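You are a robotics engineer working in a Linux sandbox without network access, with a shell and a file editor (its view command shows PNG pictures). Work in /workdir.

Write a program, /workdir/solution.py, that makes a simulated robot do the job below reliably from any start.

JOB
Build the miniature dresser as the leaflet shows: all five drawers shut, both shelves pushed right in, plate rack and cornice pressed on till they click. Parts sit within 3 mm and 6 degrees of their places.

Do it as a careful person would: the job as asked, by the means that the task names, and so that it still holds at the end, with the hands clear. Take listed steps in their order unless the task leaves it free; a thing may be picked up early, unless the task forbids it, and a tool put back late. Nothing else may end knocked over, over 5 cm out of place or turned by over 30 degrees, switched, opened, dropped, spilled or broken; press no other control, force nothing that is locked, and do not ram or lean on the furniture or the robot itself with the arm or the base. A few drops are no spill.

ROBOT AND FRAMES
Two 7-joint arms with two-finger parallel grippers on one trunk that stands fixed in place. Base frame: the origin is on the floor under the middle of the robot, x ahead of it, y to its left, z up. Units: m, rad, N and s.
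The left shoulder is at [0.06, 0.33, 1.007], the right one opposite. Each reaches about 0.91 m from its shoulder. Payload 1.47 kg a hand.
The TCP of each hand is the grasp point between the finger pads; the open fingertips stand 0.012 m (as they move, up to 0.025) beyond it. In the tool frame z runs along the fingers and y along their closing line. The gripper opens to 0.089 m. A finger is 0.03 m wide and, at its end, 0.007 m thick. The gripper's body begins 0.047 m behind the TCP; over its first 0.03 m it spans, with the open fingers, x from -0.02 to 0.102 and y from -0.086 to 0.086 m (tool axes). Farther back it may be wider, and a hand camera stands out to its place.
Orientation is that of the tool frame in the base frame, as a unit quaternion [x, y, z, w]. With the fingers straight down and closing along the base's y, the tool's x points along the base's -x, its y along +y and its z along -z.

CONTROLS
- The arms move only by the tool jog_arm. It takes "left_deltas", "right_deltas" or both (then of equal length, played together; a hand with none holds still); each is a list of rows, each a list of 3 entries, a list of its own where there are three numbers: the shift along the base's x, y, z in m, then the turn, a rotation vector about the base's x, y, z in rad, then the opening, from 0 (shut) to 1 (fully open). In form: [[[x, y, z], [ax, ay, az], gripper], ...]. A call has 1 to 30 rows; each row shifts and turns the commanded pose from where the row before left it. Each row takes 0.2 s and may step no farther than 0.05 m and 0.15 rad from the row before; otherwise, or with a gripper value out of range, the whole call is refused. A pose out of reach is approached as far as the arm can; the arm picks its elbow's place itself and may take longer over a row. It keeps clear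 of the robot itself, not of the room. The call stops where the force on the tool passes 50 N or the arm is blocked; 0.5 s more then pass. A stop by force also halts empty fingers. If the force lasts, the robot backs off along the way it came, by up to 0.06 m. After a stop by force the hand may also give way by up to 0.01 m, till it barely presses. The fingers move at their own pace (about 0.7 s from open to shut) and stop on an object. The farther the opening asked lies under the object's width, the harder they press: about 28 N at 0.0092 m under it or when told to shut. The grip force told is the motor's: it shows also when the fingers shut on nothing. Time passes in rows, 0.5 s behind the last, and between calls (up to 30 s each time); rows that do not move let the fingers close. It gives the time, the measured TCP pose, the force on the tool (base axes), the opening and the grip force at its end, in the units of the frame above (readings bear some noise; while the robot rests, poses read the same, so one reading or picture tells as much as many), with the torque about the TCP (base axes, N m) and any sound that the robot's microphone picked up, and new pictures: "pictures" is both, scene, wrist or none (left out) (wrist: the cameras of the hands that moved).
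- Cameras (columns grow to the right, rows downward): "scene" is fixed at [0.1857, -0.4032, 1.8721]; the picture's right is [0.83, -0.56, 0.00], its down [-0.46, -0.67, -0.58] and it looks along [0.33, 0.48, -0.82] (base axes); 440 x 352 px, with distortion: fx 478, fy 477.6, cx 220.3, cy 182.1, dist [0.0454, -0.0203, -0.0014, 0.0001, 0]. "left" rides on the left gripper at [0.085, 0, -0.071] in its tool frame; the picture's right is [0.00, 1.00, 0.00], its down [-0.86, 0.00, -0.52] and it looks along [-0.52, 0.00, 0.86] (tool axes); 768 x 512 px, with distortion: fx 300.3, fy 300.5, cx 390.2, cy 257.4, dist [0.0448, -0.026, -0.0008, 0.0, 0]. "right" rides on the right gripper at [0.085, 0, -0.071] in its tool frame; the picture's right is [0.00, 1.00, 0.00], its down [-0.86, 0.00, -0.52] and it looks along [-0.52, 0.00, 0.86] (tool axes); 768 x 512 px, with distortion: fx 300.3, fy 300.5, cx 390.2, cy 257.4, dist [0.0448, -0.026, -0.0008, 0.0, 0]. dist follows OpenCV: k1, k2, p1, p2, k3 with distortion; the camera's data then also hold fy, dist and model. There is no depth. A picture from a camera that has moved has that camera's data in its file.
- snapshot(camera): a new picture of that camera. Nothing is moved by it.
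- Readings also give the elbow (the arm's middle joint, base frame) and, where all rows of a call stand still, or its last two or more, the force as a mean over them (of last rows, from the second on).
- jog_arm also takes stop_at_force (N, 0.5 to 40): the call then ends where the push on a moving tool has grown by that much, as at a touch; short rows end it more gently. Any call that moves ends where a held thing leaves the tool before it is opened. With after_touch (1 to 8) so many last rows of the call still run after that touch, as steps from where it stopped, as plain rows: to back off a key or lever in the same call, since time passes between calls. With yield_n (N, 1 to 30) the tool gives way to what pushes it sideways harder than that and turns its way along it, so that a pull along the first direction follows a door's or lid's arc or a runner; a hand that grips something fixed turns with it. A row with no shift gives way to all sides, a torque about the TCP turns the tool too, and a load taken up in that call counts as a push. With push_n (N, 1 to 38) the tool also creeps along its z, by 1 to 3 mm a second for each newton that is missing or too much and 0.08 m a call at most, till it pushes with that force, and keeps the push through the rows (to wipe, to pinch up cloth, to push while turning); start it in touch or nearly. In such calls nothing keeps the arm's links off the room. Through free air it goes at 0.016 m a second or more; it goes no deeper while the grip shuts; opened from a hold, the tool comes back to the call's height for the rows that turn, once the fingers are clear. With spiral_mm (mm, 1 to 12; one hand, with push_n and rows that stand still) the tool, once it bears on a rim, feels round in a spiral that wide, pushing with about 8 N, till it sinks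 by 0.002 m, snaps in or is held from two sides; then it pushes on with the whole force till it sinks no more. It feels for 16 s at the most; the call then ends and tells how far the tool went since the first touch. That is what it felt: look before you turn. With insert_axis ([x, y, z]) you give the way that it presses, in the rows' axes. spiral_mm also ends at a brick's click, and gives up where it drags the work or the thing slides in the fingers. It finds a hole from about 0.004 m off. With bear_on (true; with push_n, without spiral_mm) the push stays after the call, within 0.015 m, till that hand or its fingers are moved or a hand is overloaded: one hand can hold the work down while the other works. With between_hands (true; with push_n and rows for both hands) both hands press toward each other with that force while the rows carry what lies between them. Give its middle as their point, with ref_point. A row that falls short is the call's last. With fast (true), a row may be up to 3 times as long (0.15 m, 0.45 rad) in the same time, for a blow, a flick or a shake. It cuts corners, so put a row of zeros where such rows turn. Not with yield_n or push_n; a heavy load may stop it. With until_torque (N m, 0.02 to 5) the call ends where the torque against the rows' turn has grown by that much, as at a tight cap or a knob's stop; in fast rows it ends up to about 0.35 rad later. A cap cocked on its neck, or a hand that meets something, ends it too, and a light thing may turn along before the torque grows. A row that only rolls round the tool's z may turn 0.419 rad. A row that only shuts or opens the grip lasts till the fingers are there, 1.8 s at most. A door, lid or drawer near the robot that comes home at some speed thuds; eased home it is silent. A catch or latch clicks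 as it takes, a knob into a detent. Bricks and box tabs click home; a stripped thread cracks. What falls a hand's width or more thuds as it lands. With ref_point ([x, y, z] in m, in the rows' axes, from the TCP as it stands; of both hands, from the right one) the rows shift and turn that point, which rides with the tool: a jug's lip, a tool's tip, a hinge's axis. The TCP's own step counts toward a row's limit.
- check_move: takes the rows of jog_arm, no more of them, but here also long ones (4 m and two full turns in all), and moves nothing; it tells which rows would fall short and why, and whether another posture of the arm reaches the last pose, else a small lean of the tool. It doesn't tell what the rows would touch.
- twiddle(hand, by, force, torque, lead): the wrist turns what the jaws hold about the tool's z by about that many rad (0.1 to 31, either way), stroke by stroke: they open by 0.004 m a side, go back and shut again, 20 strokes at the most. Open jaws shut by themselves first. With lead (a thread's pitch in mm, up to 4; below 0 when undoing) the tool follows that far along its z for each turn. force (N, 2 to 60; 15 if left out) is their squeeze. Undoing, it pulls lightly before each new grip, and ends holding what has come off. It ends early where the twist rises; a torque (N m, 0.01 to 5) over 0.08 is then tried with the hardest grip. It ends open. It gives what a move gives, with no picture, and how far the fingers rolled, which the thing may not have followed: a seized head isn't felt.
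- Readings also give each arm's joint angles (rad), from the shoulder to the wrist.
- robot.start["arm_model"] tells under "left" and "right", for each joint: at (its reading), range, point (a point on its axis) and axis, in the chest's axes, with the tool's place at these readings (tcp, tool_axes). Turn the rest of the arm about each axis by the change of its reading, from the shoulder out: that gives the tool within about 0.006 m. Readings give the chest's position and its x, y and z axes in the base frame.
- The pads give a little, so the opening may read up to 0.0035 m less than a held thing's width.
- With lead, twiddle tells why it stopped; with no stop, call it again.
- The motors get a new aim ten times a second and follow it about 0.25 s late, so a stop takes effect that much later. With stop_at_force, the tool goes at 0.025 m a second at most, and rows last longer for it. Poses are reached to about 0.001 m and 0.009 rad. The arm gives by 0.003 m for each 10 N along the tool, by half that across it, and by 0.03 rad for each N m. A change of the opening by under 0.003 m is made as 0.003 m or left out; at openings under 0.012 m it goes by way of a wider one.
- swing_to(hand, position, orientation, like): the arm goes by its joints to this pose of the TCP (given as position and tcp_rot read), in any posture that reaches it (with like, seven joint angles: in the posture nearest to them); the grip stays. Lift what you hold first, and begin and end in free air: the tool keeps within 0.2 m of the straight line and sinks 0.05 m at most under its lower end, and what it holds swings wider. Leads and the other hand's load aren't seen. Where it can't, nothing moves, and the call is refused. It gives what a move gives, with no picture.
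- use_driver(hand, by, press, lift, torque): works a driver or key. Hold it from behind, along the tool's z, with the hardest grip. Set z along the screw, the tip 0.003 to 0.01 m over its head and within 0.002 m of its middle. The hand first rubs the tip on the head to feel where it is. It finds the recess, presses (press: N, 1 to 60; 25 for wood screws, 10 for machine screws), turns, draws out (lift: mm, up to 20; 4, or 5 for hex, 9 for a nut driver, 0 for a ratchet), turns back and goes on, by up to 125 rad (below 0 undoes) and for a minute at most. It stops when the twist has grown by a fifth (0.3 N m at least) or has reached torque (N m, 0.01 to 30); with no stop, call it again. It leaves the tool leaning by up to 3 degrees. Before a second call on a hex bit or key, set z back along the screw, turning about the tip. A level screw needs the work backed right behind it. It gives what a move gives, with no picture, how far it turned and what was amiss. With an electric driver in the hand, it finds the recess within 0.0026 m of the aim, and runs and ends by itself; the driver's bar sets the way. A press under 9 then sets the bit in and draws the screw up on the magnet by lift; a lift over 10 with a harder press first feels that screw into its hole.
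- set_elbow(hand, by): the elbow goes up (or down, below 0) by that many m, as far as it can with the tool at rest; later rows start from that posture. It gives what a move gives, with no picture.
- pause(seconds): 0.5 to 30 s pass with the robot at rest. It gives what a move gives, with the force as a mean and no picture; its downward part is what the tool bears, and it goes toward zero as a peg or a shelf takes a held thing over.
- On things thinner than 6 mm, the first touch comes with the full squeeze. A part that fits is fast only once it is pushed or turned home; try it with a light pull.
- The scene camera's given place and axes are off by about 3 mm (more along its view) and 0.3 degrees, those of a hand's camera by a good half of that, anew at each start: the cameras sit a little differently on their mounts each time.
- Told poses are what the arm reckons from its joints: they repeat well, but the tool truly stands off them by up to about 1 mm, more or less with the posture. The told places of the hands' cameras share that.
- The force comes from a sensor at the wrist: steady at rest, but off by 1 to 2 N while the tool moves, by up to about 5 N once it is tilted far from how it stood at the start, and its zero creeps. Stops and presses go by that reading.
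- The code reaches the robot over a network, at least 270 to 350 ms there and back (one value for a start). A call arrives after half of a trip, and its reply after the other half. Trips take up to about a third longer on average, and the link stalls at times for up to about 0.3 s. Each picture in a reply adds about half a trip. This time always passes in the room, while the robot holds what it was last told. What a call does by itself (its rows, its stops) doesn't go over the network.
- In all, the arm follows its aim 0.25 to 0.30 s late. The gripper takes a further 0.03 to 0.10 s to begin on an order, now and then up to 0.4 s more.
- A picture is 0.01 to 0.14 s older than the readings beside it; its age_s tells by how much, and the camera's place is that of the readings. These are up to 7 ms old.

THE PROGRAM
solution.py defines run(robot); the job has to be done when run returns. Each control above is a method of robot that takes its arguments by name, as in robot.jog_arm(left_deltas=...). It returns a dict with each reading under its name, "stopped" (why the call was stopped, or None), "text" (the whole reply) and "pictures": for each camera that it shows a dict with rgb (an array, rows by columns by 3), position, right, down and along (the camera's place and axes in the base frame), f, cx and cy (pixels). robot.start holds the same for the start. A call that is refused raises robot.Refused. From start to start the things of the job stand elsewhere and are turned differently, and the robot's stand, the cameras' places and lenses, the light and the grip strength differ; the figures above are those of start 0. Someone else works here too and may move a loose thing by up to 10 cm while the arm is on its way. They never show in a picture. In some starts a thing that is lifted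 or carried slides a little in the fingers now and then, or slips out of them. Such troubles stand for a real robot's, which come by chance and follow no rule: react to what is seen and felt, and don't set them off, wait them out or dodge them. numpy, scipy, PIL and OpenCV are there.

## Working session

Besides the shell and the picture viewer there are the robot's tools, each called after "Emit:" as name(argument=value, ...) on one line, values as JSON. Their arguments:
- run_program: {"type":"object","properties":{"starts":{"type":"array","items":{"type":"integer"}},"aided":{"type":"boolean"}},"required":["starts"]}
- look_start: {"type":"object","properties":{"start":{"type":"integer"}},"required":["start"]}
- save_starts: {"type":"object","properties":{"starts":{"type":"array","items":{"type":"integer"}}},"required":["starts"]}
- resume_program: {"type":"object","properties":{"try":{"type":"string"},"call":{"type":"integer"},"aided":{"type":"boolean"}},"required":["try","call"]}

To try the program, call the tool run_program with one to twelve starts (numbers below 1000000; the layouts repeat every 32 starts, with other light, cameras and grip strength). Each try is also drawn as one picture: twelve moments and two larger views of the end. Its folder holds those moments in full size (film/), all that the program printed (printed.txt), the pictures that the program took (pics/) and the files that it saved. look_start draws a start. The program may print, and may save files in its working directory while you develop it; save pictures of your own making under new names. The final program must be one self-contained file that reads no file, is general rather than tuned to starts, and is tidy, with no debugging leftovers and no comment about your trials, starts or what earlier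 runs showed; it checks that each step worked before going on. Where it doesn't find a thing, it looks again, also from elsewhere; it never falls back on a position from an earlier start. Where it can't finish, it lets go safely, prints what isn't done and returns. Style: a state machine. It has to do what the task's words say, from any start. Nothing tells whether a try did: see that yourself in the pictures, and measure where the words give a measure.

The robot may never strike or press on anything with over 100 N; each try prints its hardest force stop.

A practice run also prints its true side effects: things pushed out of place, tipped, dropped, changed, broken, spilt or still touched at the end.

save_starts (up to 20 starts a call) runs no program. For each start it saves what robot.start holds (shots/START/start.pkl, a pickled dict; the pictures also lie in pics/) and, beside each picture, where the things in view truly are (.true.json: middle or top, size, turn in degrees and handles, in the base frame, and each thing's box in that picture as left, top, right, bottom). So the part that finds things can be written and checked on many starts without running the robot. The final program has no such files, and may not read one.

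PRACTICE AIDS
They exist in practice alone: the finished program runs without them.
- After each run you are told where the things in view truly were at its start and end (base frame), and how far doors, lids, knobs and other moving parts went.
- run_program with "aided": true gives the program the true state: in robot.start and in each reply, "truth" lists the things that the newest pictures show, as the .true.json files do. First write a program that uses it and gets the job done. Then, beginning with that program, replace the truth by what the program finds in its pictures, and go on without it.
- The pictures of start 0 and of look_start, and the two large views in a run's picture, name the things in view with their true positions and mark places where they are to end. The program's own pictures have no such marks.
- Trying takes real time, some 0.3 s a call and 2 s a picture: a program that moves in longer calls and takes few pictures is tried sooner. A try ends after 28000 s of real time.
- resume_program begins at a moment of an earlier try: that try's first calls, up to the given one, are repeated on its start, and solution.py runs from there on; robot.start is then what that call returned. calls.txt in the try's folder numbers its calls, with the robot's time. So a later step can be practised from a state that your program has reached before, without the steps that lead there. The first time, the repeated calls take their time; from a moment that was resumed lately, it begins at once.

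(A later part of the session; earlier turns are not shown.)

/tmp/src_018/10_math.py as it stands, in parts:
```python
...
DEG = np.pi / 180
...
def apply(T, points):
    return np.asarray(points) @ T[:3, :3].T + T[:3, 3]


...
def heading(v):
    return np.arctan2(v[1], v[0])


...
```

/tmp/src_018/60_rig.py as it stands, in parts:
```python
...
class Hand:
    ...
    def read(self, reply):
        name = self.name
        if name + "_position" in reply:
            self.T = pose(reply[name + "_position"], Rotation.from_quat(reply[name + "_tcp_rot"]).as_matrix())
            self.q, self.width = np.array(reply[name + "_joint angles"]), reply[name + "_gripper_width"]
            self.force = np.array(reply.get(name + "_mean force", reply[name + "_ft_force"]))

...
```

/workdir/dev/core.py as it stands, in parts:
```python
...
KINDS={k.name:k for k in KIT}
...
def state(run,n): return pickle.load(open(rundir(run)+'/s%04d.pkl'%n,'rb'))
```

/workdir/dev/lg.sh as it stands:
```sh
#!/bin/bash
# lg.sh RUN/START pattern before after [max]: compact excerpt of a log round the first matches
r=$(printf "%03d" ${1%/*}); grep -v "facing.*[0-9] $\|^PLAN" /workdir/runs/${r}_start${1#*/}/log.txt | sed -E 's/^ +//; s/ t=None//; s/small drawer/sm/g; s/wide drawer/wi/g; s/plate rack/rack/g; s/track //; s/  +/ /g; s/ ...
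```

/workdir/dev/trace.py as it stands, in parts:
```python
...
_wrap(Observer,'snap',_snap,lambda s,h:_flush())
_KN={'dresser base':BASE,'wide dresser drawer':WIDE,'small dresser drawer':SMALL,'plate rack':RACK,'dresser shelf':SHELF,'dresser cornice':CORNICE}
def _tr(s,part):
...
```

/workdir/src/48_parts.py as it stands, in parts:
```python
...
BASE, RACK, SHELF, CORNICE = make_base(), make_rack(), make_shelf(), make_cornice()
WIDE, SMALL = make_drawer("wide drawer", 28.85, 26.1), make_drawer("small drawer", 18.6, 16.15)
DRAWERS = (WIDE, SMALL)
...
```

```bash
cd /workdir; cat src/80_choose.py
```

```text
# ---------------------------------------------------------------- choosing grips and places

BACK, LIFT = 0.045, 0.04
WIDER = np.array([6, 10, 16]) * MM
# For each kind, how far out of its slot it is lined up, and how far out it may be let go (mm).
STAND_OFF = {WIDE: 50, SMALL: 50, SHELF: 32, RACK: 12, CORNICE: 12}
LET_GO = {WIDE: (12, 17, 21), SMALL: (12, 17, 21), SHELF: (0, 6), RACK: (0,), CORNICE: (0,)}
# The room that the dresser takes, with what the fingers need about it and in front of it.
ZONE = Blocks.of((-82, 82, -112, 42, 0, 60))
# Where the left hand easily gets at the dresser's front and the right hand at its side.
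HANDY = upright(0.61, 0.07, TABLE_TOP, -125 * DEG)


def by_cost(options):
    return sorted(options, key=lambda option: option.cost)


def changed(option, **changes):
    return SimpleNamespace(**{**vars(option), **changes})


def cheapest(options, key, count=1):
    """The options in the order of their costs, but only so many of those that have the same key."""
    met = collections.Counter()
    for option in by_cost(options):
        met[key(option)] += 1
        if met[key(option)] <= count:
            yield option


def hand_room(obstacles, tools, openings):
    """The gap between the obstacles and the hand, for each tool pose at its opening."""
    room, mm = np.zeros(len(tools)), np.rint(openings / MM).astype(int)
    for opening in np.unique(mm):
        centres, radii = hand_balls(opening)
        room[mm == opening] = obstacles.clearance(placed(tools[mm == opening], centres), radii, 0.008)
    return room


def with_room(options, others, own, least=1.6 * MM):
    """The options in which the closed hand clears the other things all the way, and the open hand the part too.

    Each gets the opening that leaves the most room, and costs the more the less room there is.
    """
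    if not options:
        return []
    tools, widths = np.array([option.tool for option in options]), np.array([option.width for option in options])
    room = hand_room(others, tools, widths)
    for end in (0, -1):
        kept = np.flatnonzero(room > least)
        carried = np.reshape([options[i].carried[end] for i in kept], (-1, 4, 4))
        room[kept] = np.minimum(room[kept], hand_room(others, carried, widths[kept]))
    kept = np.flatnonzero(room > least)
    opened = np.array([np.min([hand_room(others + own, tools[kept] @ shift(z=-back), widths[kept] + more)
                               for back in (0, 0.02, BACK)], 0) for more in WIDER])
    return [changed(options[i], opening=widths[i] + more, cost=options[i].cost + 400 * max(0, 0.006 - free))
            for i, more, free in zip(kept, WIDER[opened.argmax(0)], np.minimum(room[kept], opened.max(0))) if free > least]


def pick_at(grip, tool, width, carried, slant, cost, sink=0.0):
    """A pick: the fingers close on such a width at the tool's pose, or lower by sink, and then go through the carried poses."""
    return SimpleNamespace(grip=grip, tool=tool, width=width, carried=carried, slant=slant, cost=cost, sink=sink,
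                           tools=[tool @ shift(z=-BACK), tool, *carried])


def grazes(part):
    """Picks for a shelf that lies upside down. Its back edge is so low that the fingers close with their tips on the table."""
    if part.kind is not SHELF or part.T[2, 2] > -0.85:
        return
    across, corners = unit(np.cross(EZ, part.T[:3, 0])), apply(part.T, SHELF.corners)
    reach = (corners - corners.mean(0)) @ across
    width, spot = np.ptp(reach), corners.mean(0) + across * (reach.min() + reach.max()) / 2
    spot[2] = corners[:, 2].min() + tip(width)
    for along, side in itertools.product(np.arange(-3, 4) * 0.012, (1, -1)):
        tool = pose(spot + part.T[:3, 0] * along, axes(-EZ, across * side))
        grip = SimpleNamespace(T=inv(part.T) @ tool, width=width, slant=(1, round(width / MM), 0, side), cost=20 * abs(along))
        yield pick_at(grip, moved(tool, EZ * 3 * MM), width, [moved(tool, EZ * LIFT)], grip.slant, grip.cost, 3.3 * MM)


def scoops(part):
    """Picks for a rack that lies on its face, whose back panel the hand can't take level because of the table.

    The fingers close slantwise over an edge of the panel. As they rise, the rack tips up about its far edge until it lies flat
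    between them.
    """
    if part.kind is not RACK or part.T[2, 1] < 0.9:
        return
    for grip in (grip for grip in RACK.grips if grip.width < 4 * MM and abs(grip.T[2, 2]) > 0.3):
        inward = EZ * np.sign(grip.T[2, 2])
        near, far = (np.array([0, y, 48 + along * inward[2]]) * MM for y, along in ((12.5, -48), (-14, 48)))
        depth = ((apply(grip.T, [(x, 0, tip(grip.width)) for x in (-0.014, 0.014)]) - near) @ inward).max()
        axis = np.cross(EY, inward)

        def slanted(angle):
            width = (grip.width + depth * np.sin(angle)) / np.cos(angle)
            return turned_about(moved(grip.T, EY * (width - grip.width) / 2), near, axis * angle), width
        for angle in np.array([25, 35, 45, 55]) * DEG if 8 * MM < depth < 24 * MM else ():
            tool, width = slanted(angle)
            arc = [part.T @ turned_about(slanted(angle * (1 - share))[0], far, axis * angle * share) for share in (0.33, 0.67, 1)]
            yield pick_at(grip, part.T @ tool, width, [*arc, moved(arc[-1], EZ * LIFT)], (*grip.slant, angle), grip.cost + 2 * angle ** 2)


def leaning(azimuth, slant, roll):
    """The axes of a tool that points down, leaning toward an azimuth, rolled from closing level (degrees)."""
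    return (turn(EZ * azimuth * DEG) @ turn(EY * (180 - slant) * DEG) @ turn(EZ * roll * DEG))[:3, :3]


def fingertips(spot, R, way, width):
    """The tool pose, with these axes, in which the fingertips meet a face at a spot as they move along a way."""
    corners = box(-0.014, 0.014, -width / 2 - 0.006, width / 2 + 0.006, tip(width), tip(width)) @ R.T
    return pose(spot - corners[corners @ way > (corners @ way).max() - 0.5 * MM].mean(0), R)


def meetings(part, first, second, bench):
    """Poses of a part in which the left hand and the right one, at these grips, come from their own sides."""
    a, b = -first[:3, 2], -second[:3, 2]
    own = pose(R=axes(a + b + 1e-3 * first[:3, 0], a - b).T) @ pose(-part.shape.centre)
    spots = itertools.product(bench[0, 3] + np.array([0.1, 0.16]), (-0.15, -0.05, 0.05, 0.15, 0.25), TABLE_TOP + np.array([0.13, 0.19, 0.26]))
    turns = [turn(EZ * yaw * DEG) @ turn(EX * roll * DEG) @ turn(-EY * pitch * DEG)
             for yaw in (-35, 0, 35) for roll in (-35, 0, 35) for pitch in range(0, 360, 30)]
    return np.array([pose(spot) @ T @ own for spot in spots for T in turns])


class Chooser(Observer):
    """Chooses where things go, and by which hand and grip.

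    An aim holds the poses through which a part goes to where it is let go. A pick and a drop are a grip with the
    tool's poses for taking the part and for following an aim.
    """

    def __init__(self, robot):
        super().__init__(robot)
        self.keep_clear, self.crowded, self.bad_sites = Blocks(), None, []

    def escape(self, part):
        """The shortest level shift that brings a part out from under the leaflet, without its meeting anything; else none."""
        leaflet, (centres, radii) = LEAFLET.blocks.at(self.leaflet.T), part.kind.balls
        others = self.fixtures + self.blocks_of([part])

        def room(obstacles, shifts):
            return obstacles.clearance(apply(part.T, centres) + np.array(shifts)[:, None], radii).min()
        least = min(3 * MM, room(others, [EZ * 2 * MM]) - 0.5 * MM)
        for length, azimuth in itertools.product(np.arange(0, 0.11, 0.01), np.arange(0, 360, 30) * DEG):
            by = level(azimuth) * length
            if room(leaflet, by + np.outer(np.arange(1, 7) * 0.02, EZ)) > 5 * MM and room(others, np.linspace(0, by, 8) + EZ * 2 * MM) > least:
                return by
        return np.zeros(3)

    def picks(self, part, skip=()):
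        options = [pick_at(grip, tool, grip.width, [moved(tool, EZ * LIFT)], grip.slant, grip.cost + 0.5 * (1 + tool[2, 2]))
                   for grip in part.kind.grips for tool in [part.T @ grip.T] if tool[2, 2] < 0.1]
        options, by = [*options, *scoops(part), *grazes(part)], self.escape(part)
        if by.any():
            options = [pick_at(o.grip, o.tool, o.width, [moved(T, by + EZ * MM) for T in (o.tool, *o.carried)], o.slant, o.cost, o.sink)
                       for o in options]
        options = with_room(options, self.room + self.blocks_of([part, *skip]), part.kind.blocks.at(part.T))
        return [changed(option, cost=option.cost + 1.5 * part.failed_grips.count(option.slant)) for option in options]

    def drops(self, part, aims, grips, least=1.6 * MM):
        found, others = [], self.room + self.blocks_of([part])
        for number, aim in enumerate(aims):
            options = []
            for grip in grips:
                tools = [T @ grip.T for T in aim.poses]
                if tools[-1][2, 2] < 0.2 and aim.dislike(grip.T) < np.inf:
                    options.append(SimpleNamespace(grip=grip, aim=aim, tool=tools[-1], width=grip.width, carried=tools[:-1],
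                                                   slant=(grip.slant, number), cost=aim.cost + aim.dislike(grip.T),
                                                   tools=[*tools, tools[-1] @ shift(z=-BACK)]))
            found += with_room(options, others, part.kind.blocks.at(aim.poses[-1]), least)
        return list(cheapest(found, lambda drop: id(drop.grip)))

    def reachable(self, hand, options, skip):
        """The options that an arm can follow, with its strain added to their costs. One of each slant is tried."""
        planner = self.planner(hand, skip=skip)
        strain = {option.slant: planner.postures(option.tools)[2].min(initial=np.inf) for option in cheapest(options, lambda o: o.slant)}
        return [changed(option, hand=hand, cost=option.cost + strain[option.slant]) for option in options if strain[option.slant] < np.inf]

    def with_way(self, option, part):
        """The option with the arm's way through it, or None."""
        way = self.planner(option.hand, skip=[part]).best(option.tools)
        return way and changed(option, way=way, cost=option.cost + 0.3 * way.cost)

    def holds(self, part, skip=()):
        """The picks that are within reach; for a part that is held, the one that it is held by."""
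        if part.hand:
            grip = SimpleNamespace(T=inv(part.T), width=part.pinched, slant=None, cost=0.0)
            return [SimpleNamespace(grip=grip, hand=self.holder(part), slant=None, cost=0.0, opening=part.pinched + WIDER[1])]
        picks = self.picks(part, skip)
        return [pick for hand in self.hands for pick in self.reachable(hand, picks, [part, *skip])]

    def direct(self, part, holds, aims):
        """The best move of a part to one of the aims by one hand, or None."""
        moves = []
        for hand in self.hands:
            own = {id(hold.grip): hold for hold in cheapest((hold for hold in holds if hold.hand is hand), lambda hold: id(hold.grip))}
            drops = self.drops(part, aims, [hold.grip for hold in own.values()], (0.4 if part.hand else 1.6) * MM)
            awkward = 1.5 * (hand is self.rig.right and part.kind in DRAWERS and aims[0].slot is not None)
            moves += [SimpleNamespace(pick=own[id(drop.grip)], drop=drop, meeting=None, cost=own[id(drop.grip)].cost + drop.cost + awkward)
                      for drop in self.reachable(hand, drops, [part])]
        tried = (self.worked_out(part, move) for move in cheapest(moves, lambda move: (move.pick.hand, move.pick.slant)))
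        return min(itertools.islice(filter(None, tried), 5), key=lambda move: move.cost, default=None)

    def worked_out(self, part, move):
        """The move with the arms' ways, or None."""
        pick, drop = move.pick if part.hand else self.with_way(move.pick, part), self.with_way(move.drop, part)
        return pick and drop and changed(move, pick=pick, drop=drop, cost=move.cost + pick.cost - move.pick.cost + drop.cost - move.drop.cost)

    def relayed(self, part, holds, aims):
        """The best move of a part to one of the aims in which one hand gives it to the other, or None."""
        def place(option):
            return (option.slant, *np.rint(option.grip.T[:3, 3] / 0.015))

        drops, moves = self.drops(part, aims, part.kind.grips), []
        for giver in self.hands:
            gives = list(cheapest((hold for hold in holds if hold.hand is giver), place))
            takes = list(cheapest(self.reachable(self.rig.other(giver), drops, [part]), place)) if gives else []
            if takes:
                moves += self.pairs(part, gives, takes)
        for move in itertools.islice(cheapest(moves, lambda move: (move.pick.slant, move.drop.grip.slant)), 20):
            move = self.worked_out(part, move)
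            meeting = move and self.meeting(part, move)
            if meeting:
                return changed(move, meeting=meeting)
        return None

    def pairs(self, part, gives, takes):
        """Moves made of a pick and a drop whose hands fit on the part together."""
        A, B = (np.array([option.grip.T for option in side]) for side in (gives, takes))
        tips, bodies = (np.linalg.norm(placed(A, [EZ * z]) - placed(B, [EZ * z])[:, 0], axis=2) for z in (0.01, -0.12))
        cost = np.add.outer([give.cost for give in gives], [take.cost + take.grip.cost for take in takes]) + 20 * np.maximum(0, 0.2 - bodies)
        cost[(tips < 0.25 * part.shape.half.max() + 0.015) | (bodies < 0.13)] = np.inf
        moves = []
        for i in np.argsort(cost.min(1))[:60]:
            give = gives[i]
            giver = sum((hand_shape(width).at(A[i] @ shift(z=-back), 1 * MM) for width, back in (
                (give.grip.width, 0), (give.grip.width + WIDER[1], 0), (give.grip.width + WIDER[1], BACK))), Blocks())
            options = [SimpleNamespace(drop=takes[j], pick=give, tool=B[j], width=takes[j].grip.width, carried=[B[j]], cost=cost[i, j])
                       for j in np.argsort(cost[i])[:200 if len(gives) < 5 else 25] if cost[i, j] < np.inf]
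            moves += with_room(options, giver, part.kind.blocks)
        return moves

    def meeting(self, part, move):
        """The ways of the giving and the taking arm to where they meet, or None."""
        (giver, give), (taker, take) = sides = [(option.hand, option.grip) for option in (move.pick, move.drop)]
        poses = meetings(part, *(grip.T for _, grip in sorted(sides, key=lambda side: side[0].name)), self.bench.T)
        cost = 8 * (poses[:, 2, 3] - TABLE_TOP) + 0.5 * (1 - poses[:, 2, 2])
        for hand, grip in sides:
            tools = poses @ grip.T
            arm = tools[:, :3, 3] - 0.27 * tools[:, :3, 2] - hand.arm.shoulder
            length = np.linalg.norm(arm, axis=1)
            cost += ((length - 0.5) / 0.12) ** 2 + 1 - (arm * tools[:, :3, 2]).sum(1) / length + 3 * np.maximum(0, tools[:, 2, 2])
        poses, obstacles, found = poses[np.argsort(cost)[:400]], self.room + self.blocks_of([part]), []
        for (centres, radii), T in ((part.kind.balls, np.eye(4)), *((hand_balls(round(grip.width / MM) + 10), grip.T @ shift(z=-back))
                                                                  for _, grip in sides for back in (0, BACK))):
            poses = poses[obstacles.clearance(placed(poses @ T, centres), radii, 0.03) > 0.022]
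        for T in poses[:60]:
            first = self.planner(giver, skip=[part], mate=Blocks()).best([T @ give.T, T @ give.T @ shift(z=-BACK)])
            mate = first and giver.blocks(first.first) + giver.blocks(first.last)
            second = first and self.planner(taker, skip=[part], mate=mate).best([T @ take.T @ shift(z=-BACK), T @ take.T], move.drop.way.first)
            if second:
                found.append(SimpleNamespace(giving=first, taking=second, cost=first.cost + second.cost + 8 * T[2, 3]))
            if len(found) == 8:
                break
        return min(found, key=lambda meeting: meeting.cost, default=None)

    def slot_aims(self, slot):
        """What is pressed on is best held from above at its middle. What slides in has to have the camera in front of it."""
        def dislike(grip):
            if slot.pressed:
                return 1 + grip[2, 2] + 20 * abs(grip[0, 3])
            return 3 * max(0, 0.4 - grip[1, 2]) if apply(grip, MOUNT[:3, 3])[1] < -0.015 else np.inf

        start = STAND_OFF[slot.kind] * MM
        hover = moved(slot.out(start + 0.02), EZ * (0.0 if slot.kind is SHELF else 0.02))
        return [SimpleNamespace(poses=[self.dresser.T @ T for T in (hover, slot.out(start), slot.out(left * MM))],
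                                slot=slot, left=left * MM, cost=left / 12, dislike=dislike) for left in LET_GO[slot.kind]]

    def table_aim(self, T, cost=0.0):
        return SimpleNamespace(poses=[moved(T, EZ * LIFT), T], slot=None, cost=cost, dislike=lambda grip: 0.0)

    def spot_aims(self, part, site, rests=None):
        """Aims at free places on the table. The first ones leave the part turned most nearly as it is needed."""
        rests = rests or part.kind.rests[1 if part.kind is RACK else 0:]
        grid = list(itertools.product(np.arange(0.08, 0.28, 0.035), np.arange(-0.55, -0.07, 0.035)))
        points = part.shape.centre + part.shape.half * np.array(list(itertools.product((-1, 0, 1), repeat=3)))
        taken = self.fixtures + self.blocks_of([part]) + self.keep_clear + (Blocks() if part is self.dresser else ZONE.at(site))
        aims = []
        for rest, yaw in itertools.product(rests, np.arange(-90, 270, 45) * DEG):
            poses = np.array([self.bench.T @ upright(x, y, 0, yaw) @ rest for x, y in grid])
            spots = placed(poses, points)
            room = np.where(self.over_table(spots, 0.025).all(1), taken.clearance(spots, np.zeros(len(points)), 0.07), 0)
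            cost = (40 * (0.07 - room) + 4 * np.linalg.norm(poses[:, :2, 3] - HANDY[:2, 3], axis=1) + 0.5 * gap(poses[0], site)[1]
                    + 3 * (1 - rest[2, 2]) + 2 * rest[2, 1])
            for T in part.old_places:
                cost += 6 * (np.linalg.norm(poses[:, :3, 3] - T[:3, 3], axis=1) < 0.04) * (gap(poses[0], T)[1] < 25 * DEG)
            aims += [self.table_aim(poses[i], cost[i]) for i in np.argsort(cost)[:2] if room[i] > 0.018]
        return by_cost(aims)

    def dump(self, part):
        """The way to bring a held part down to a free place with the tool upright, however the part then lies; or None."""
        hand, hanging = self.holder(part), pose(R=leaning(0, 0, 0)) @ part.T
        rest = moved(hanging, EZ * (2 * MM - min(apply(hanging, part.kind.corners)[:, 2].min(), -tip(0) - 2 * MM)))
        others, planner = self.fixtures + self.blocks_of([part]), self.planner(hand)
        paths = (np.array(aim.poses) @ inv(part.T) for aim in self.spot_aims(part, HANDY, [rest]))
        free = (tools for tools in paths if hand_room(others, tools, np.full(2, part.pinched + WIDER[1])).min() > 5 * MM)
        return next(filter(None, map(planner.best, free)), None)

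    def blockers(self, zone):
        """The loose parts that lie in a zone."""
        return [part for part in self.others(self.dresser) if not part.hand
                and zone.distance(apply(part.T, part.kind.balls[0])).min(initial=1) < 4 * MM]

    def clear_way_to(self, part):
        """Marks the room that a hand needs to take a part, so that its neighbours get moved out of it."""
        holds = by_cost(self.holds(part, self.others(part)))[:300]
        if not holds:
            self.lose(part)
            raise Trouble(f"no hand can take the {part.kind.name}")
        crowding = hand_room(self.blocks_of([part]), np.array([pick.tool for pick in holds]), np.array([pick.opening for pick in holds]))
        pick = holds[np.argmin([pick.cost for pick in holds] - 100 * crowding)]
        self.keep_clear, self.crowded = sum((hand_shape(pick.opening).at(T, 0.008) for T in pick.tools), Blocks()), part

    def stands(self):
        return not self.dresser.hand and self.dresser.T[2, 2] > 0.998 and abs(self.dresser.T[2, 3] - self.bench.T[2, 3]) < 4 * MM

    def site(self):
        """The best pose for the dresser; its own one if that is good enough."""
        dresser, standing = self.dresser, self.stands()
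        poses = [upright(x, y, self.bench.T[2, 3], yaw) for x in np.arange(0.56, 0.7, 0.015) for y in np.arange(0.0, 0.3, 0.02)
                 for yaw in np.arange(-145, -104, 10) * DEG]
        poses = np.array(poses + [dresser.T] * bool(standing))
        away = inv(HANDY) @ poses
        cost = (np.hypot(away[:, 0, 3], away[:, 1, 3]) / 0.045) ** 2 + (np.arctan2(away[:, 1, 0], away[:, 0, 0]) / (12 * DEG)) ** 2
        cost[-1] -= standing * (2 + 3 * len(self.fitted))
        inside = np.array(list(itertools.product(np.linspace(-0.075, 0.075, 7), np.linspace(-0.105, 0.035, 7), [0.012])))
        spots = placed(poses, inside)
        cost += 100 * (self.fixtures.clearance(spots, np.zeros(len(inside))) < 0.004)
        cost += 100 * (self.keep_clear.clearance(placed(poses, dresser.kind.balls[0][::4]), dresser.kind.balls[1][::4]) < 0.008)
        cost += 100 * ~self.over_table(placed(poses, [(-0.045, -0.075, 0), (0.045, -0.075, 0)]), 0).all(1)
        for T in self.bad_sites:
            cost += 30 * (np.linalg.norm(poses[:, :3, 3] - T[:3, 3], axis=1) < 0.03)
        for part in self.others(dresser):
            if not part.hand:
                room = part.kind.bulk.at(part.T).clearance(spots, np.zeros(len(inside)), 0.1)
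                cost += (10 if part.kind is RACK else 3) * ((room < 0.012) + np.maximum(0, 1 - room / (0.1 if part.kind is RACK else 0.04)) / 2)
        return poses[cost.argmin()]

    def misfit(self, part, slot):
        """How far out of a slot a part is, how far aside from its way, and by what angle it is turned."""
        T = inv(self.dresser.T) @ self.where(part)
        off = apply(T, slot.nose) - apply(slot.seat, slot.nose)
        left = -off @ slot.way
        return left.max(), np.linalg.norm(off + np.outer(left, slot.way), axis=1).max(), gap(T, slot.seat)[1]

    def best_touch(self, hands, options, way, run_up, mate=None):
        """The best way to bring the fingertips along a way to a spot, or None.

        An option is a cost, the spot, the tool's axes and its opening, all in the dresser's frame.
        """
        frame, found = self.dresser.T, []
        offsets = [EZ * up - way * back for up, back in ((0.01, run_up + 0.025), (0, run_up + 0.008), (0, 0))]
        touches = [SimpleNamespace(tools=[frame @ moved(T, by) for by in offsets], frame=frame, opening=width, cost=cost, slant=R.tobytes())
                   for cost, spot, R, width in options for T in [fingertips(spot, R, way, width)]]
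        tools, openings = np.array([touch.tools for touch in touches]), np.array([touch.opening for touch in touches])
        for hand in hands:
            planner = self.planner(hand, mate=mate)
            room = np.min([hand_room(planner.obstacles, tools[:, i], openings) + allowed for i, allowed in enumerate((0, 0, 0.004))], 0)
            free = (changed(touch, cost=touch.cost + 150 * max(0, 0.008 - gap)) for touch, gap in zip(touches, room) if gap > 1 * MM)
            ways = ((touch, planner.best(touch.tools)) for touch in cheapest(free, lambda touch: touch.slant, 2))
            found += itertools.islice((changed(touch, hand=hand, way=way, cost=touch.cost + 0.5 * way.cost) for touch, way in ways if way), 10)
        return min(found, key=lambda touch: touch.cost, default=None)

    def push(self, slot, hands):
        """The best way to push a drawer or a shelf home with the fingertips, or None."""
        top, out = slot.kind.shape.high[2], self.fitted[slot]
        options = [(abs(slant - 45) / 10, apply(slot.seat, (0, 0, min(0.6 * top, top - 7 * MM))), leaning(90, slant, roll), 0.014)
                   for slant in (30, 45, 60, 75) for roll in (0, 180)]
        self.fit(slot, None)
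        push = self.best_touch(hands, options, slot.way, max(0, out))
        self.fit(slot, out)
        return push

    def on_top(self, hands, middle=0.0, mate=None, gripping=True):
        """The best way to grip the top of the rack or the cornice from front and back, or to set the fingertips on it; or None."""
        top = max(self.fitted, key=lambda slot: slot.seat[2, 3] + slot.kind.shape.high[2])
        bounds, depth = top.kind.shape, 0.012 * gripping
        width = 2 * bounds.half[1] if gripping else None
        spot = apply(top.out(self.fitted[top]), (0, bounds.centre[1] * gripping, bounds.high[2] - depth))
        options = [(slant / 40 + 30 * abs(x - middle), spot + EX * x, leaning(azimuth, slant, roll), width + WIDER[2] if width else 0.018)
                   for azimuth in (0, 180) for slant in (0, 15, 30, 45) for roll in (0, 180)
                   for x in ((-0.04, -0.02, 0, 0.02, 0.04) if gripping else (0,))]
        touch = self.best_touch(hands, options, -EZ, depth, mate)
        return touch and changed(touch, width=width)

    def taken_by(self, option):
        """The room that an arm takes along a drop or a push."""
        hand, way = option.hand, option.way
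        return sum((hand_shape(option.opening).at(T) for T in option.tools), hand.blocks(way.first) + hand.blocks(way.last))

    def brace(self, slot, work):
        """The best way for one hand to hold the dresser while the other does a drop or a push at a slot; or None.

        On the bare base the shut fingers bear. Once the rack is on, they grip the top.
        """
        hands, middle, mate = [self.rig.other(work.hand)], slot.seat[0, 3], self.taken_by(work).at(np.eye(4), 3 * MM)
        if any(other.pressed for other in self.fitted):
            return self.on_top(hands, middle, mate)
        options = [(slant / 40 + 20 * abs(x - middle), np.array([x, 0.004, BASE.shape.high[2]]), leaning(azimuth, slant, roll), 0.0)
                   for azimuth in range(-30, 211, 30) for slant in (20, 35, 50, 62) for roll in (0, 90, 180, 270)
                   for x in (-0.04, -0.02, 0, 0.02, 0.04)]
        brace = self.best_touch(hands, options, -EZ, 0, mate)
        return brace and changed(brace, width=None)
```

```bash
cd /workdir; W=170 dev/lg.sh 18/23 "doesn't show" 45 40
```

```text
v20 base right [-0.6 0 -0.2|0 -0.1 0.1] r1.24
DELIVER left wi call 67 cpu 96
move base r c0.1 pick - g[ 3. -0. 72.] o61 table (0.680 0.080 0.731 y-125 t0) o67
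v21 base right [-0.2 0 -0.3|0 0.2 0] r1.23
v22 base [0.2 -0.2 0.4|-0.1 0 0.1] r1.24
FETCH left wi call 74 cpu 98
move wi l c5.6 pick 0,58,4.97,3.14 g[ 0. -4. 33.] o74 slot left 21 o74
v23 wi [0.1 -1.0 -0.5|0 0 -0.1] r1.20
v23 sm [1.0 0 -0.3|0.1 0 0] r1.22
closed 57.6 (57.7..57.7) [-0.36 -0.3 0.02]
v24 wi left [0.1 0.6 -0.2|-0.3 -0.1 0] r1.15
DELIVER left wi call 83 cpu 105
move wi l c2.6 pick - g[-0. -5. 33.] o68 slot left 21 o74
v25 wi left [0 -0.3 0.1|-0.2 0 0] r1.19
v25 base [0.6 0.8 -0.9|0.1 -0.1 -0.3] r1.17
measure v25 [0.4 -71.5 20.6|-0.3 0.4 0.1] left 71.6 aside 20.6 ang 0.5 dresser [0.6 0.9 -0.9|0.1 -0.1 -0.3]
tips right c2.7 [-0.5 -0.29 -0.82] [-12.55 8.3 92.74]
v26 base [-0.5 -0.4 1.6|0 0.1 0.4] r1.20
bear 9 right calls 3 df [-1.6 -1.2 8.8] moved [-0.1 -0.3 -1.9] aim [-2.08 -0.82 -7.96]
v27 wi left [0 0.3 0|0.9 0 0] r1.19
v27 base [0.6 0.3 -1.8|-0.2 0 -0.2] r1.13
measure v27 [-0.2 -50.5 1.1|1.0 -0.1 -0.1] left 51.0 aside 1.8 ang 1.0 dresser [0.6 0.3 -1.8|-0.3 0 -0.2]
v28 wi left [0 -0.1 0.1|-0.1 0 0] r1.17
v28 base [-0.1 0.3 0|0.5 0 -0.3] r1.13
measure v28 [0.4 -51.1 0.6|-0.8 0.3 0.1] left 51.2 aside 0.5 ang 0.8 dresser [-0.1 0.4 0|0.5 0 -0.3]
touch 10 False moved 7.8 short 0.7 [ 0.4 -0.1 -0.6]
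v29 wi left [0 -0.1 0|-0.5 0 0] r1.16
v29 base [0 0.1 0.3|-0.2 0 -0.1] r1.19
measure v29 [0 -38.0 0.4|-0.5 -0.1 0.3] left 38.2 aside 0.3 ang 0.6 dresser [0 0.1 0.3|-0.1 0 -0.1]
touch 14 False moved 17.2 short 0.7 [ 0.8 0.3 -0.6]
lead_in True [[0.8, 0.3, -0.6], [-1.7, -1.9, 8.6]]
relax right 1 [ 0.2 -0.5 0.5]
SEAT left wi call 108 t=298.5 cpu 111
tips left c1.0 [ 0. 0.71 -0.71] [-30.75 -49.36 37.32]
v30 base [0.2 -0.2 -1.0|0.2 -0.1 0.6] r1.11
touch 14 False moved 30.7 short 0.4 [ 1.5 0.2 -0.8]
CHECK left wi call 115 t=314.2 cpu 112
v31 base [0.5 2.2 -0.4|-0.3 0.1 -1.3] r1.15
gauge v31 left wi 0.0
FETCH right wi call 120 cpu 114
move wi l c7.2 pick 0,58,4.71,3.14 g[ 0. -7. 25.] o74 slot left 21 o74
v32 wi [0.1 -0.4 -0.7|0 0 0] r1.20
v32 sm [-0.9 0.1 -1.2|0 0 0.1] r1.20
closed 57.6 (57.7..57.7) [02 -0.22 -0.28]
v33 wi left FAILED [0 0 0|0 0 0] r0.36 TRUTH off 15mm yaw 0 tilt -32
TROUBLE the wi doesn't show in the left hand call 129 v 33
RECOVER right wi call 129 cpu 120
DELIVER right wi call 129 cpu 120
move wi l c4.2 pick - g[ 0. -7. 25.] o68 slot left 21 o74
v34 wi left [-0.7 -0.7 -4.2|-14.0 0 -0.1] r0.72 TRUTH off 4mm yaw 0 tilt -10
v34 base [1.7 9.8 0.1|-0.7 0.1 9.8] r1.19
measure v34 [-19.8 -83.3 15.2|-13.3 1.3 -10] left 89.6 aside 14.0 ang 16.7 dresser [1.8 9.7 0.1|-1.0 0 9.8]
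DELIVER right wi call 133 cpu 121
move wi l c5.0 pick - g[ 1. -14. 27.] o68 table (0.547 0.353 0.731 y-45 t0) o74
LOSE sm (0.589 0.262 0.731 y31 t0) v 35
v35 wi left [1.0 0.3 -0.3|-8.0 -0.2 -0.3] r1.16
SURVEY right wi call 136 cpu 123
found [('sm', '(0.669 0.233 0.761 y-97 t3)', 130)]
DELIVER right wi call 139 cpu 129
move wi l c4.8 pick - g[ -0. -18. 25.] o68 table (0.542 0.331 0.731 y-90 t0) o74
call 142 swing_to STOP stopped (left hand): the held thing left the tool; the commanded pose is now the measured one [] {} [([0.8, 1.1, -0.4], 0.0), ([0.1, -0.4, 0], 88.8
LOSE wi (0.528 0.358 0.785 y-116 t14) v 36
TROUBLE the wi has slipped out of the left hand call 142 v 36
RECOVER right wi call 142 t=388.5 cpu 131
SURVEY right wi call 142 t=388.5 cpu 131
call 147 swing_to STOP stopped (left hand): the arm was blocked; the commanded pose is now the measured one [] {} [([0.2, -0.4, 0.1], 0.0), ([0.3, -0.5, 0.1], 88.8)]
TROUBLE the left arm was stopped (stopped (left hand): the arm was blocked; the commanded pose is now the measured one) call 147 v 36
RECOVER right wi call 147 t=399.7 cpu 133
SURVEY right wi call 147 t=399.7 cpu 133
facing wi 0 -> 260 TURNED
found [('wi', '(0.567 0.357 0.744 y-124 t0)', 260)]
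FETCH right wi call 166 cpu 142
move base r c1.1 pick 1,51,4.19,0 g[ 3. 0. 72.] o67 table (0.590 0.120 0.731 y-125 t0) o67
v44 base [-0.4 2.2 1.7|1.4 0 0.2] r1.24
closed 50.8 (51.0..51.0) [-0.11 -0.53 -0.17]
v45 base right [-0.2 0 -0.7|0 0 -0.2] r1.22
DELIVER right wi call 176 cpu 153
move base r c0.1 pick - g[ 3. 0. 72.] o61 table (0.590 0.120 0.731 y-125 t0) o67
v46 base right [0.1 0 0.1|0 -0.1 0] r1.22
v47 base [0.1 -0.3 0.1|0.1 -0.1 -0.4] r1.23
FETCH right wi call 183 cpu 155
move wi l c6.4 pick 0,58,4.97,3.14 g[ 0. -4. 33.] o74 slot left 21 o74
v48 wi [0.1 -0.3 -0.9|0 0 -0.1] r1.20
v48 sm [0.2 0 -0.8|0 0 -0.3] r1.09
closed 57.6 (57.7..57.7) [ 0.66 0.18 -0.44]
v49 wi left [0 0.6 -0.5|-0.1 0.2 -0.1] r1.10
```

```bash
cd /workdir; grep -n "TROUBLE\|LOSE\|found \|STOP\|Not done\|^GIVE\|^move \|gauge" runs/018_start23/log.txt | sed -E 's/small drawer/sm/g; s/wide drawer/wi/g; s/plate rack/rack/g; s/  +/ /g' | cut -c1-170 | tail -n +12; cat runs/018_start23/printed.txt | tail; ls runs/018_start23
```

```text
126: found [('sm', '(0.669 0.233 0.761 y-97 t3)', 130)]
130: call 142 swing_to STOP stopped (left hand): the held thing left the tool; the commanded pose is now the measured one [] {} [([0.8, 1.1, -0.4], 0.0), ([0.1, -0.4, 0.0
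131: LOSE wi (0.528 0.358 0.785 y-116 t14) v 36
132: TROUBLE the wi has slipped out of the left hand call 142 v 36
136: call 147 swing_to STOP stopped (left hand): the arm was blocked; the commanded pose is now the measured one [] {} [([0.2, -0.4, 0.1], 0.0), ([0.3, -0.5, 0.1], 88.8)]
137: TROUBLE the left arm was stopped (stopped (left hand): the arm was blocked; the commanded pose is now the measured one) call 147 v 36
142: found [('wi', '(0.567 0.357 0.744 y-124 t0)', 260)]
188: gauge v56 right wi 0.2
236: gauge v67 left sm -0.2
374:GIVE_UP middle sm call 283 t=None cpu 302
DELIVER: the small drawer has slipped out of the left hand
FETCH: the base isn't where it was
FETCH: the wide drawer doesn't show in the left hand
DELIVER: the wide drawer has slipped out of the left hand
SURVEY: the left arm was stopped (stopped (left hand): the arm was blocked; the commanded pose is now the measured one)
Not done: middle small drawer, right small drawer, plate rack, lower shelf, upper shelf, cornice
done 3 cpu 302 calls 287 views 67
calls.txt
film
film.png
log.txt
pics
printed.txt
s0015.pkl
s0024.pkl
s0025.pkl
s0031.pkl
s0040.pkl
s0047.pkl
s0050.pkl
s0057.pkl
s0067.pkl
s0074.pkl
s0083.pkl
s0108.pkl
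s0115.pkl
s0120.pkl
s0129.pkl
s0133.pkl
s0136.pkl
s0139.pkl
s0142.pkl
s0147.pkl
s0166.pkl
s0176.pkl
s0183.pkl
s0193.pkl
s0218.pkl
s0225.pkl
s0232.pkl
s0236.pkl
s0238.pkl
s0247.pkl
s0271.pkl
s0279.pkl
s0283.pkl
solution.py
v001.pkl
v002.pkl
v003.pkl
v004.pkl
v005.pkl
v006.pkl
v007.pkl
v008.pkl
v009.pkl
v010.pkl
v011.pkl
v012.pkl
v013.pkl
v014.pkl
v015.pkl
v016.pkl
v017.pkl
v018.pkl
v019.pkl
v020.pkl
v021.pkl
v022.pkl
v023.pkl
v024.pkl
v025.pkl
v026.pkl
v027.pkl
v028.pkl
v029.pkl
v030.pkl
v031.pkl
v032.pkl
v033.pkl
v034.pkl
v035.pkl
v036.pkl
v037.pkl
v038.pkl
v039.pkl
v040.pkl
v041.pkl
v042.pkl
v043.pkl
v044.pkl
v045.pkl
v046.pkl
v047.pkl
v048.pkl
v049.pkl
v050.pkl
v051.pkl
v052.pkl
v053.pkl
v054.pkl
v055.pkl
v056.pkl
v057.pkl
v058.pkl
v059.pkl
v060.pkl
v061.pkl
v062.pkl
v063.pkl
v064.pkl
v065.pkl
v066.pkl
v067.pkl
```

```bash
cd /workdir; sed -n '236,375p' runs/018_start23/log.txt | grep -v "facing.*[0-9] $\|^PLAN" | sed -E 's/^ +//; s/ t=None//; s/small drawer/sm/g; s/wide drawer/wi/g; s/plate rack/rack/g; s/track //; s/  +/ /g; s/-0\.0/0/g; s/0\.0([] |])/0\1/g' | cut -c1-150 | head -70
```

```text
gauge v67 left sm -0.2
FETCH middle sm call 283 cpu 203
move sm NONE
move sm NONE
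FETCH middle sm call 283 cpu 207
move sm NONE
FETCH middle sm call 283 cpu 209
move sm NONE
FETCH middle sm call 283 cpu 212
move sm NONE
FETCH middle sm call 283 cpu 214
move sm NONE
FETCH middle sm call 283 cpu 217
move sm NONE
FETCH middle sm call 283 cpu 219
move sm NONE
FETCH middle sm call 283 cpu 221
move sm NONE
FETCH middle sm call 283 cpu 222
move sm NONE
FETCH middle sm call 283 cpu 225
move sm NONE
FETCH middle sm call 283 cpu 227
move sm NONE
FETCH middle sm call 283 cpu 230
move sm NONE
FETCH middle sm call 283 cpu 232
move sm NONE
FETCH middle sm call 283 cpu 234
move sm NONE
FETCH middle sm call 283 cpu 236
move sm NONE
FETCH middle sm call 283 cpu 238
move sm NONE
FETCH middle sm call 283 cpu 240
move sm NONE
FETCH middle sm call 283 cpu 242
move sm NONE
FETCH middle sm call 283 cpu 244
move sm NONE
FETCH middle sm call 283 cpu 246
move sm NONE
FETCH middle sm call 283 cpu 247
move sm NONE
FETCH middle sm call 283 cpu 250
move sm NONE
FETCH middle sm call 283 cpu 252
move sm NONE
FETCH middle sm call 283 cpu 255
move sm NONE
FETCH middle sm call 283 cpu 256
move sm NONE
FETCH middle sm call 283 cpu 259
move sm NONE
FETCH middle sm call 283 cpu 261
move sm NONE
FETCH middle sm call 283 cpu 264
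move sm NONE
FETCH middle sm call 283 cpu 266
move sm NONE
FETCH middle sm call 283 cpu 269
move sm NONE
FETCH middle sm call 283 cpu 270
move sm NONE
FETCH middle sm call 283 cpu 273
move sm NONE
FETCH middle sm call 283 cpu 275
move sm NONE
FETCH middle sm call 283 cpu 278
move sm NONE
```

```bash
cd /workdir; cat dev/vw.py; cat dev/core.py; python3 dev/vw.py 18/23 33 35 36 -n; sed -n 140,150p runs/018_start23/calls.txt | cut -c1-300
```

```text
# vw.py RUN n1 n2 ... [-f full] [-n no overlay] [-k kind substring] : sheet of traced views with the believed parts drawn in
exec(open('/workdir/dev/core.py').read())
if __name__=='__main__':
    a=sys.argv[1:]; full='-f' in a; raw='-n' in a; kind=a[a.index('-k')+1].split(',') if '-k' in a else None
    ns=[x for x in a[1:] if x.isdigit()]; ims=[]
    size=(760,480) if len(ns)<=4 else (506,330)
    for n in ns:
        v,parts,st=load_view(a[0],n)
        sel=[p for p in parts if not kind or any(k in p.kind.name or k==p.hand for k in kind)]
        sel=[p for p in sel if len(Trace(p,v,[],50).uv)]
        if raw or not sel:
            im=cv2.resize(np.clip(v.image,0,255).astype(np.uint8),size)[::-1,::-1].copy()
        else: im=overlay(v,sel,size,full=full,others=[p for p in parts if p not in sel],gamma=0.8)
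        cv2.putText(im,n,(5,20),0,0.7,(255,255,0),2); ims.append(im)
    sheet(ims,1 if len(ns)==1 else 2 if len(ns)<=4 else 3)
import pickle,glob,sys,time,json
for _f in sorted(glob.glob('/workdir/src/[1-9]*.py')): exec(compile(open(_f).read(),_f,'exec'))
np.set_printoptions(precision=4,suppress=True,linewidth=170)
def cam_of(p): return pose(p['position'],Rotation.from_matrix(np.column_stack([p['right'],p['down'],p['along']])).as_matrix())
def sheet(ims,cols,out='/workdir/dev/v/a.png'):
    ims=list(ims)
    while len(ims)%cols: ims.append(ims[0]*0)
    cv2.imwrite(out,np.vstack([np.hstack(ims[i:i+cols]) for i in range(0,len(ims),cols)])[...,::-1])
def overlay(view,things,size=(760,400),pad=15,gamma=1.0,full=False,others=()):
    U=[Trace(t,view,[o for o in [*things,*others] if o is not t],5000).uv for t in things]
    U=np.vstack(U); H,W=view.image.shape[:2]
    if full or len(U)==0: lo,hi=np.array([0,0]),np.array([W,H])
    else: lo=np.clip(U.min(0)-pad,0,[W-8,H-8]).astype(int); hi=np.clip(U.max(0)+pad,8,[W,H]).astype(int)
    sc=min(size[0]/(hi[0]-lo[0]),size[1]/(hi[1]-lo[1]))
    im=(255*(np.clip(view.image,0,255)/255)**gamma).astype(np.uint8)
    im=cv2.resize(im[lo[1]:hi[1],lo[0]:hi[0]],None,fx=sc,fy=sc,interpolation=cv2.INTER_CUBIC)
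    for u in (U-lo+0.5)*sc-0.5: cv2.circle(im,(int(u[0]*16),int(u[1]*16)),13,(255,0,0),-1,cv2.LINE_AA,4)
    im=np.ascontiguousarray(im[::-1,::-1])
    o=np.zeros((size[1],size[0],3),np.uint8); o[:im.shape[0],:im.shape[1]]=im[:size[1],:size[0]]
    return o
KINDS={k.name:k for k in KIT}
def rundir(run): return glob.glob('/workdir/runs/%03d_start%s'%(int(run.split('/')[0]),(run+'/*').split('/')[1]))[0]
def true_base(st):
    t=[t for t in st['truth'] if t['name']=='dresser base'][0]
    return upright(*t['centre'],t['yaw']*DEG)@pose(-BASE.shape.centre)
def dd(A,B): o=offset(A,B); return np.round(np.r_[o[:3]/MM,o[3:]/DEG],1)
def parts_of(st):
    parts=[]
    for nm,T,hand,pi,fa,tw in st['parts']:
        p=Part(KINDS[nm],T); p.hand,p.pinched,p.facing,p.twin=hand,pi,fa,tw
        if p.kind is BASE:
            p.kind=assembled({SLOTS[i]:o for i,o in (st['fitted'] if 'fitted' in st else dict.fromkeys(st['filled'],0)).items()}); p.shape=p.kind.shape
        parts.append(p)
    return parts
def load_view(run,n):
    d=pickle.load(open(rundir(run)+f'/v{int(n):03d}.pkl','rb'))
    pic=dict(d['pic']); pic['rgb']=cv2.imdecode(pic['jpg'],1)
    v=View(pic,d['camera'],d['tools'],Blocks(d['screens'])); v.table=d['table']; v.n=int(n); v.pic=pic
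    return v,parts_of(d['state']),d['state']
def builder_at(st):
    from types import SimpleNamespace as NS
    start=dict(st['model'])
    for n,T,q,wd in zip(('left','right'),st['T'],st['q'],st['width']):
        for k,v in (('position',T[:3,3]),('tcp_rot',Rotation.from_matrix(T[:3,:3]).as_quat()),('joint angles',q),('gripper_width',wd),('ft_force',np.zeros(3))): start[n+'_'+k]=v
    w=Builder(NS(start=start)); w.parking=dict(zip(w.hands,st['parking'])); w.furnish(st['bench'],st['leaflet']); w.parts=parts_of(st)
    for h,m,t,a in zip(w.hands,st['mounts'],st['tints'],st['asked']): h.mount,h.tints,h.asked=m,t,a
    w.fitted={SLOTS[i]:o for i,o in st['fitted'].items()}; w.done={SLOTS[i] for i in st['done']}
    w.slot=next((s for s in SLOTS if s not in w.done),None)
    return w
def state(run,n): return pickle.load(open(rundir(run)+'/s%04d.pkl'%n,'rb'))
140 383.2 s swing_to
141 386.4 s swing_to
142 388.5 s swing_to
143 392.4 s swing_to
144 394.4 s swing_to
145 396.5 s swing_to
146 398.1 s swing_to
147 399.7 s swing_to
148 403.5 s swing_to
149 405.4 s jog_arm
150 405.8 s snapshot
```

```bash
cd /workdir; python3 dev/vw.py 18/23 33 35 36 67 -f; cat > /tmp/a.py <<'E'
exec(open('/workdir/dev/core.py').read())
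for c in (120,136,139,142,147,166,283):
    st=state('18/23',c)
    print(c,[(nm[:3],np.round(apply(T,KINDS[nm].shape.centre),3).tolist(),round(heading(T[:,0])/DEG),hand) for nm,T,hand,*_ in st['parts'] if 'drawer' in nm or 'base' in nm])
    print('   T',[(t['name'][:8],np.round(t['centre'],3).tolist(),round(t['yaw'])) for t in st['truth'] if 'drawer' in t['name'] or 'base' in t['name']])
E
python3 /tmp/a.py
```

```text
120 [('sma', [0.58, 0.278, 0.739], 31, None), ('sma', [0.69, 0.239, 0.739], -98, None), ('wid', [0.56, 0.366, 0.744], -135, None), ('sma', [0.664, 0.361, 0.739], -134, None), ('bas', [0.682, 0.077, 0.764], -126, None)]
   T [('dresser ', [0.682, 0.078, 0.765], -126), ('small dr', [0.58, 0.277, 0.738], 31), ('small dr', [0.69, 0.24, 0.738], -97), ('small dr', [0.664, 0.362, 0.738], -134), ('wide dre', [0.697, 0.105, 0.757], -126), ('wide dre', [0.56, 0.366, 0.743], -135)]
136 [('sma', [0.69, 0.239, 0.739], -98, None), ('wid', [-0.029, -0.0, 0.025], -90, 'left'), ('sma', [0.664, 0.361, 0.739], -134, None), ('bas', [0.689, 0.069, 0.764], -116, None)]
   T [('dresser ', [0.69, 0.069, 0.765], -116), ('small dr', [0.633, 0.056, 0.738], 53), ('small dr', [0.69, 0.24, 0.738], -97), ('small dr', [0.664, 0.362, 0.738], -134), ('wide dre', [0.7, 0.099, 0.757], -116), ('wide dre', [0.562, 0.367, 0.78], -45)]
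139 [('sma', [0.69, 0.239, 0.739], -98, None), ('wid', [-0.029, -0.0, 0.025], -90, 'left'), ('sma', [0.664, 0.361, 0.739], -134, None), ('bas', [0.689, 0.069, 0.764], -116, None), ('sma', [0.669, 0.233, 0.761], -97, None)]
   T [('dresser ', [0.69, 0.069, 0.765], -116), ('small dr', [0.633, 0.056, 0.738], 53), ('small dr', [0.69, 0.24, 0.738], -97), ('small dr', [0.664, 0.362, 0.738], -134), ('wide dre', [0.7, 0.099, 0.757], -116), ('wide dre', [0.562, 0.368, 0.78], -45)]
142 [('sma', [0.69, 0.239, 0.739], -98, None), ('sma', [0.664, 0.361, 0.739], -134, None), ('bas', [0.689, 0.069, 0.764], -116, None), ('sma', [0.669, 0.233, 0.761], -97, None)]
   T [('dresser ', [0.69, 0.069, 0.765], -116), ('small dr', [0.633, 0.056, 0.738], 53), ('small dr', [0.69, 0.24, 0.738], -97), ('small dr', [0.664, 0.362, 0.738], -134), ('wide dre', [0.7, 0.099, 0.757], -116), ('wide dre', [0.567, 0.358, 0.743], -124)]
147 [('sma', [0.69, 0.239, 0.739], -98, None), ('sma', [0.664, 0.361, 0.739], -134, None), ('bas', [0.689, 0.069, 0.764], -116, None), ('sma', [0.669, 0.233, 0.761], -97, None)]
   T [('dresser ', [0.69, 0.069, 0.765], -116), ('small dr', [0.633, 0.056, 0.738], 53), ('small dr', [0.69, 0.24, 0.738], -97), ('small dr', [0.664, 0.362, 0.738], -134), ('wide dre', [0.7, 0.099, 0.757], -116), ('wide dre', [0.567, 0.358, 0.743], -124)]
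166 [('sma', [0.69, 0.239, 0.739], -98, None), ('sma', [0.664, 0.361, 0.739], -134, None), ('bas', [0.689, 0.069, 0.764], -116, None), ('sma', [0.669, 0.233, 0.761], -97, None), ('wid', [0.567, 0.357, 0.744], -124, None)]
   T [('dresser ', [0.69, 0.069, 0.765], -116), ('small dr', [0.633, 0.056, 0.738], 53), ('small dr', [0.69, 0.24, 0.738], -97), ('small dr', [0.664, 0.362, 0.738], -134), ('wide dre', [0.7, 0.099, 0.757], -116), ('wide dre', [0.567, 0.358, 0.743], -124)]
283 [('sma', [0.69, 0.239, 0.739], -97, None), ('bas', [0.594, 0.117, 0.764], -126, None), ('sma', [0.687, 0.24, 0.736], -98, None)]
   T [('dresser ', [0.595, 0.117, 0.765], -125), ('small dr', [0.633, 0.056, 0.738], 53), ('small dr', [0.69, 0.24, 0.738], -97), ('small dr', [0.615, 0.153, 0.782], -125), ('wide dre', [0.609, 0.145, 0.757], -125), ('wide dre', [0.574, 0.095, 0.757], -125)]
```

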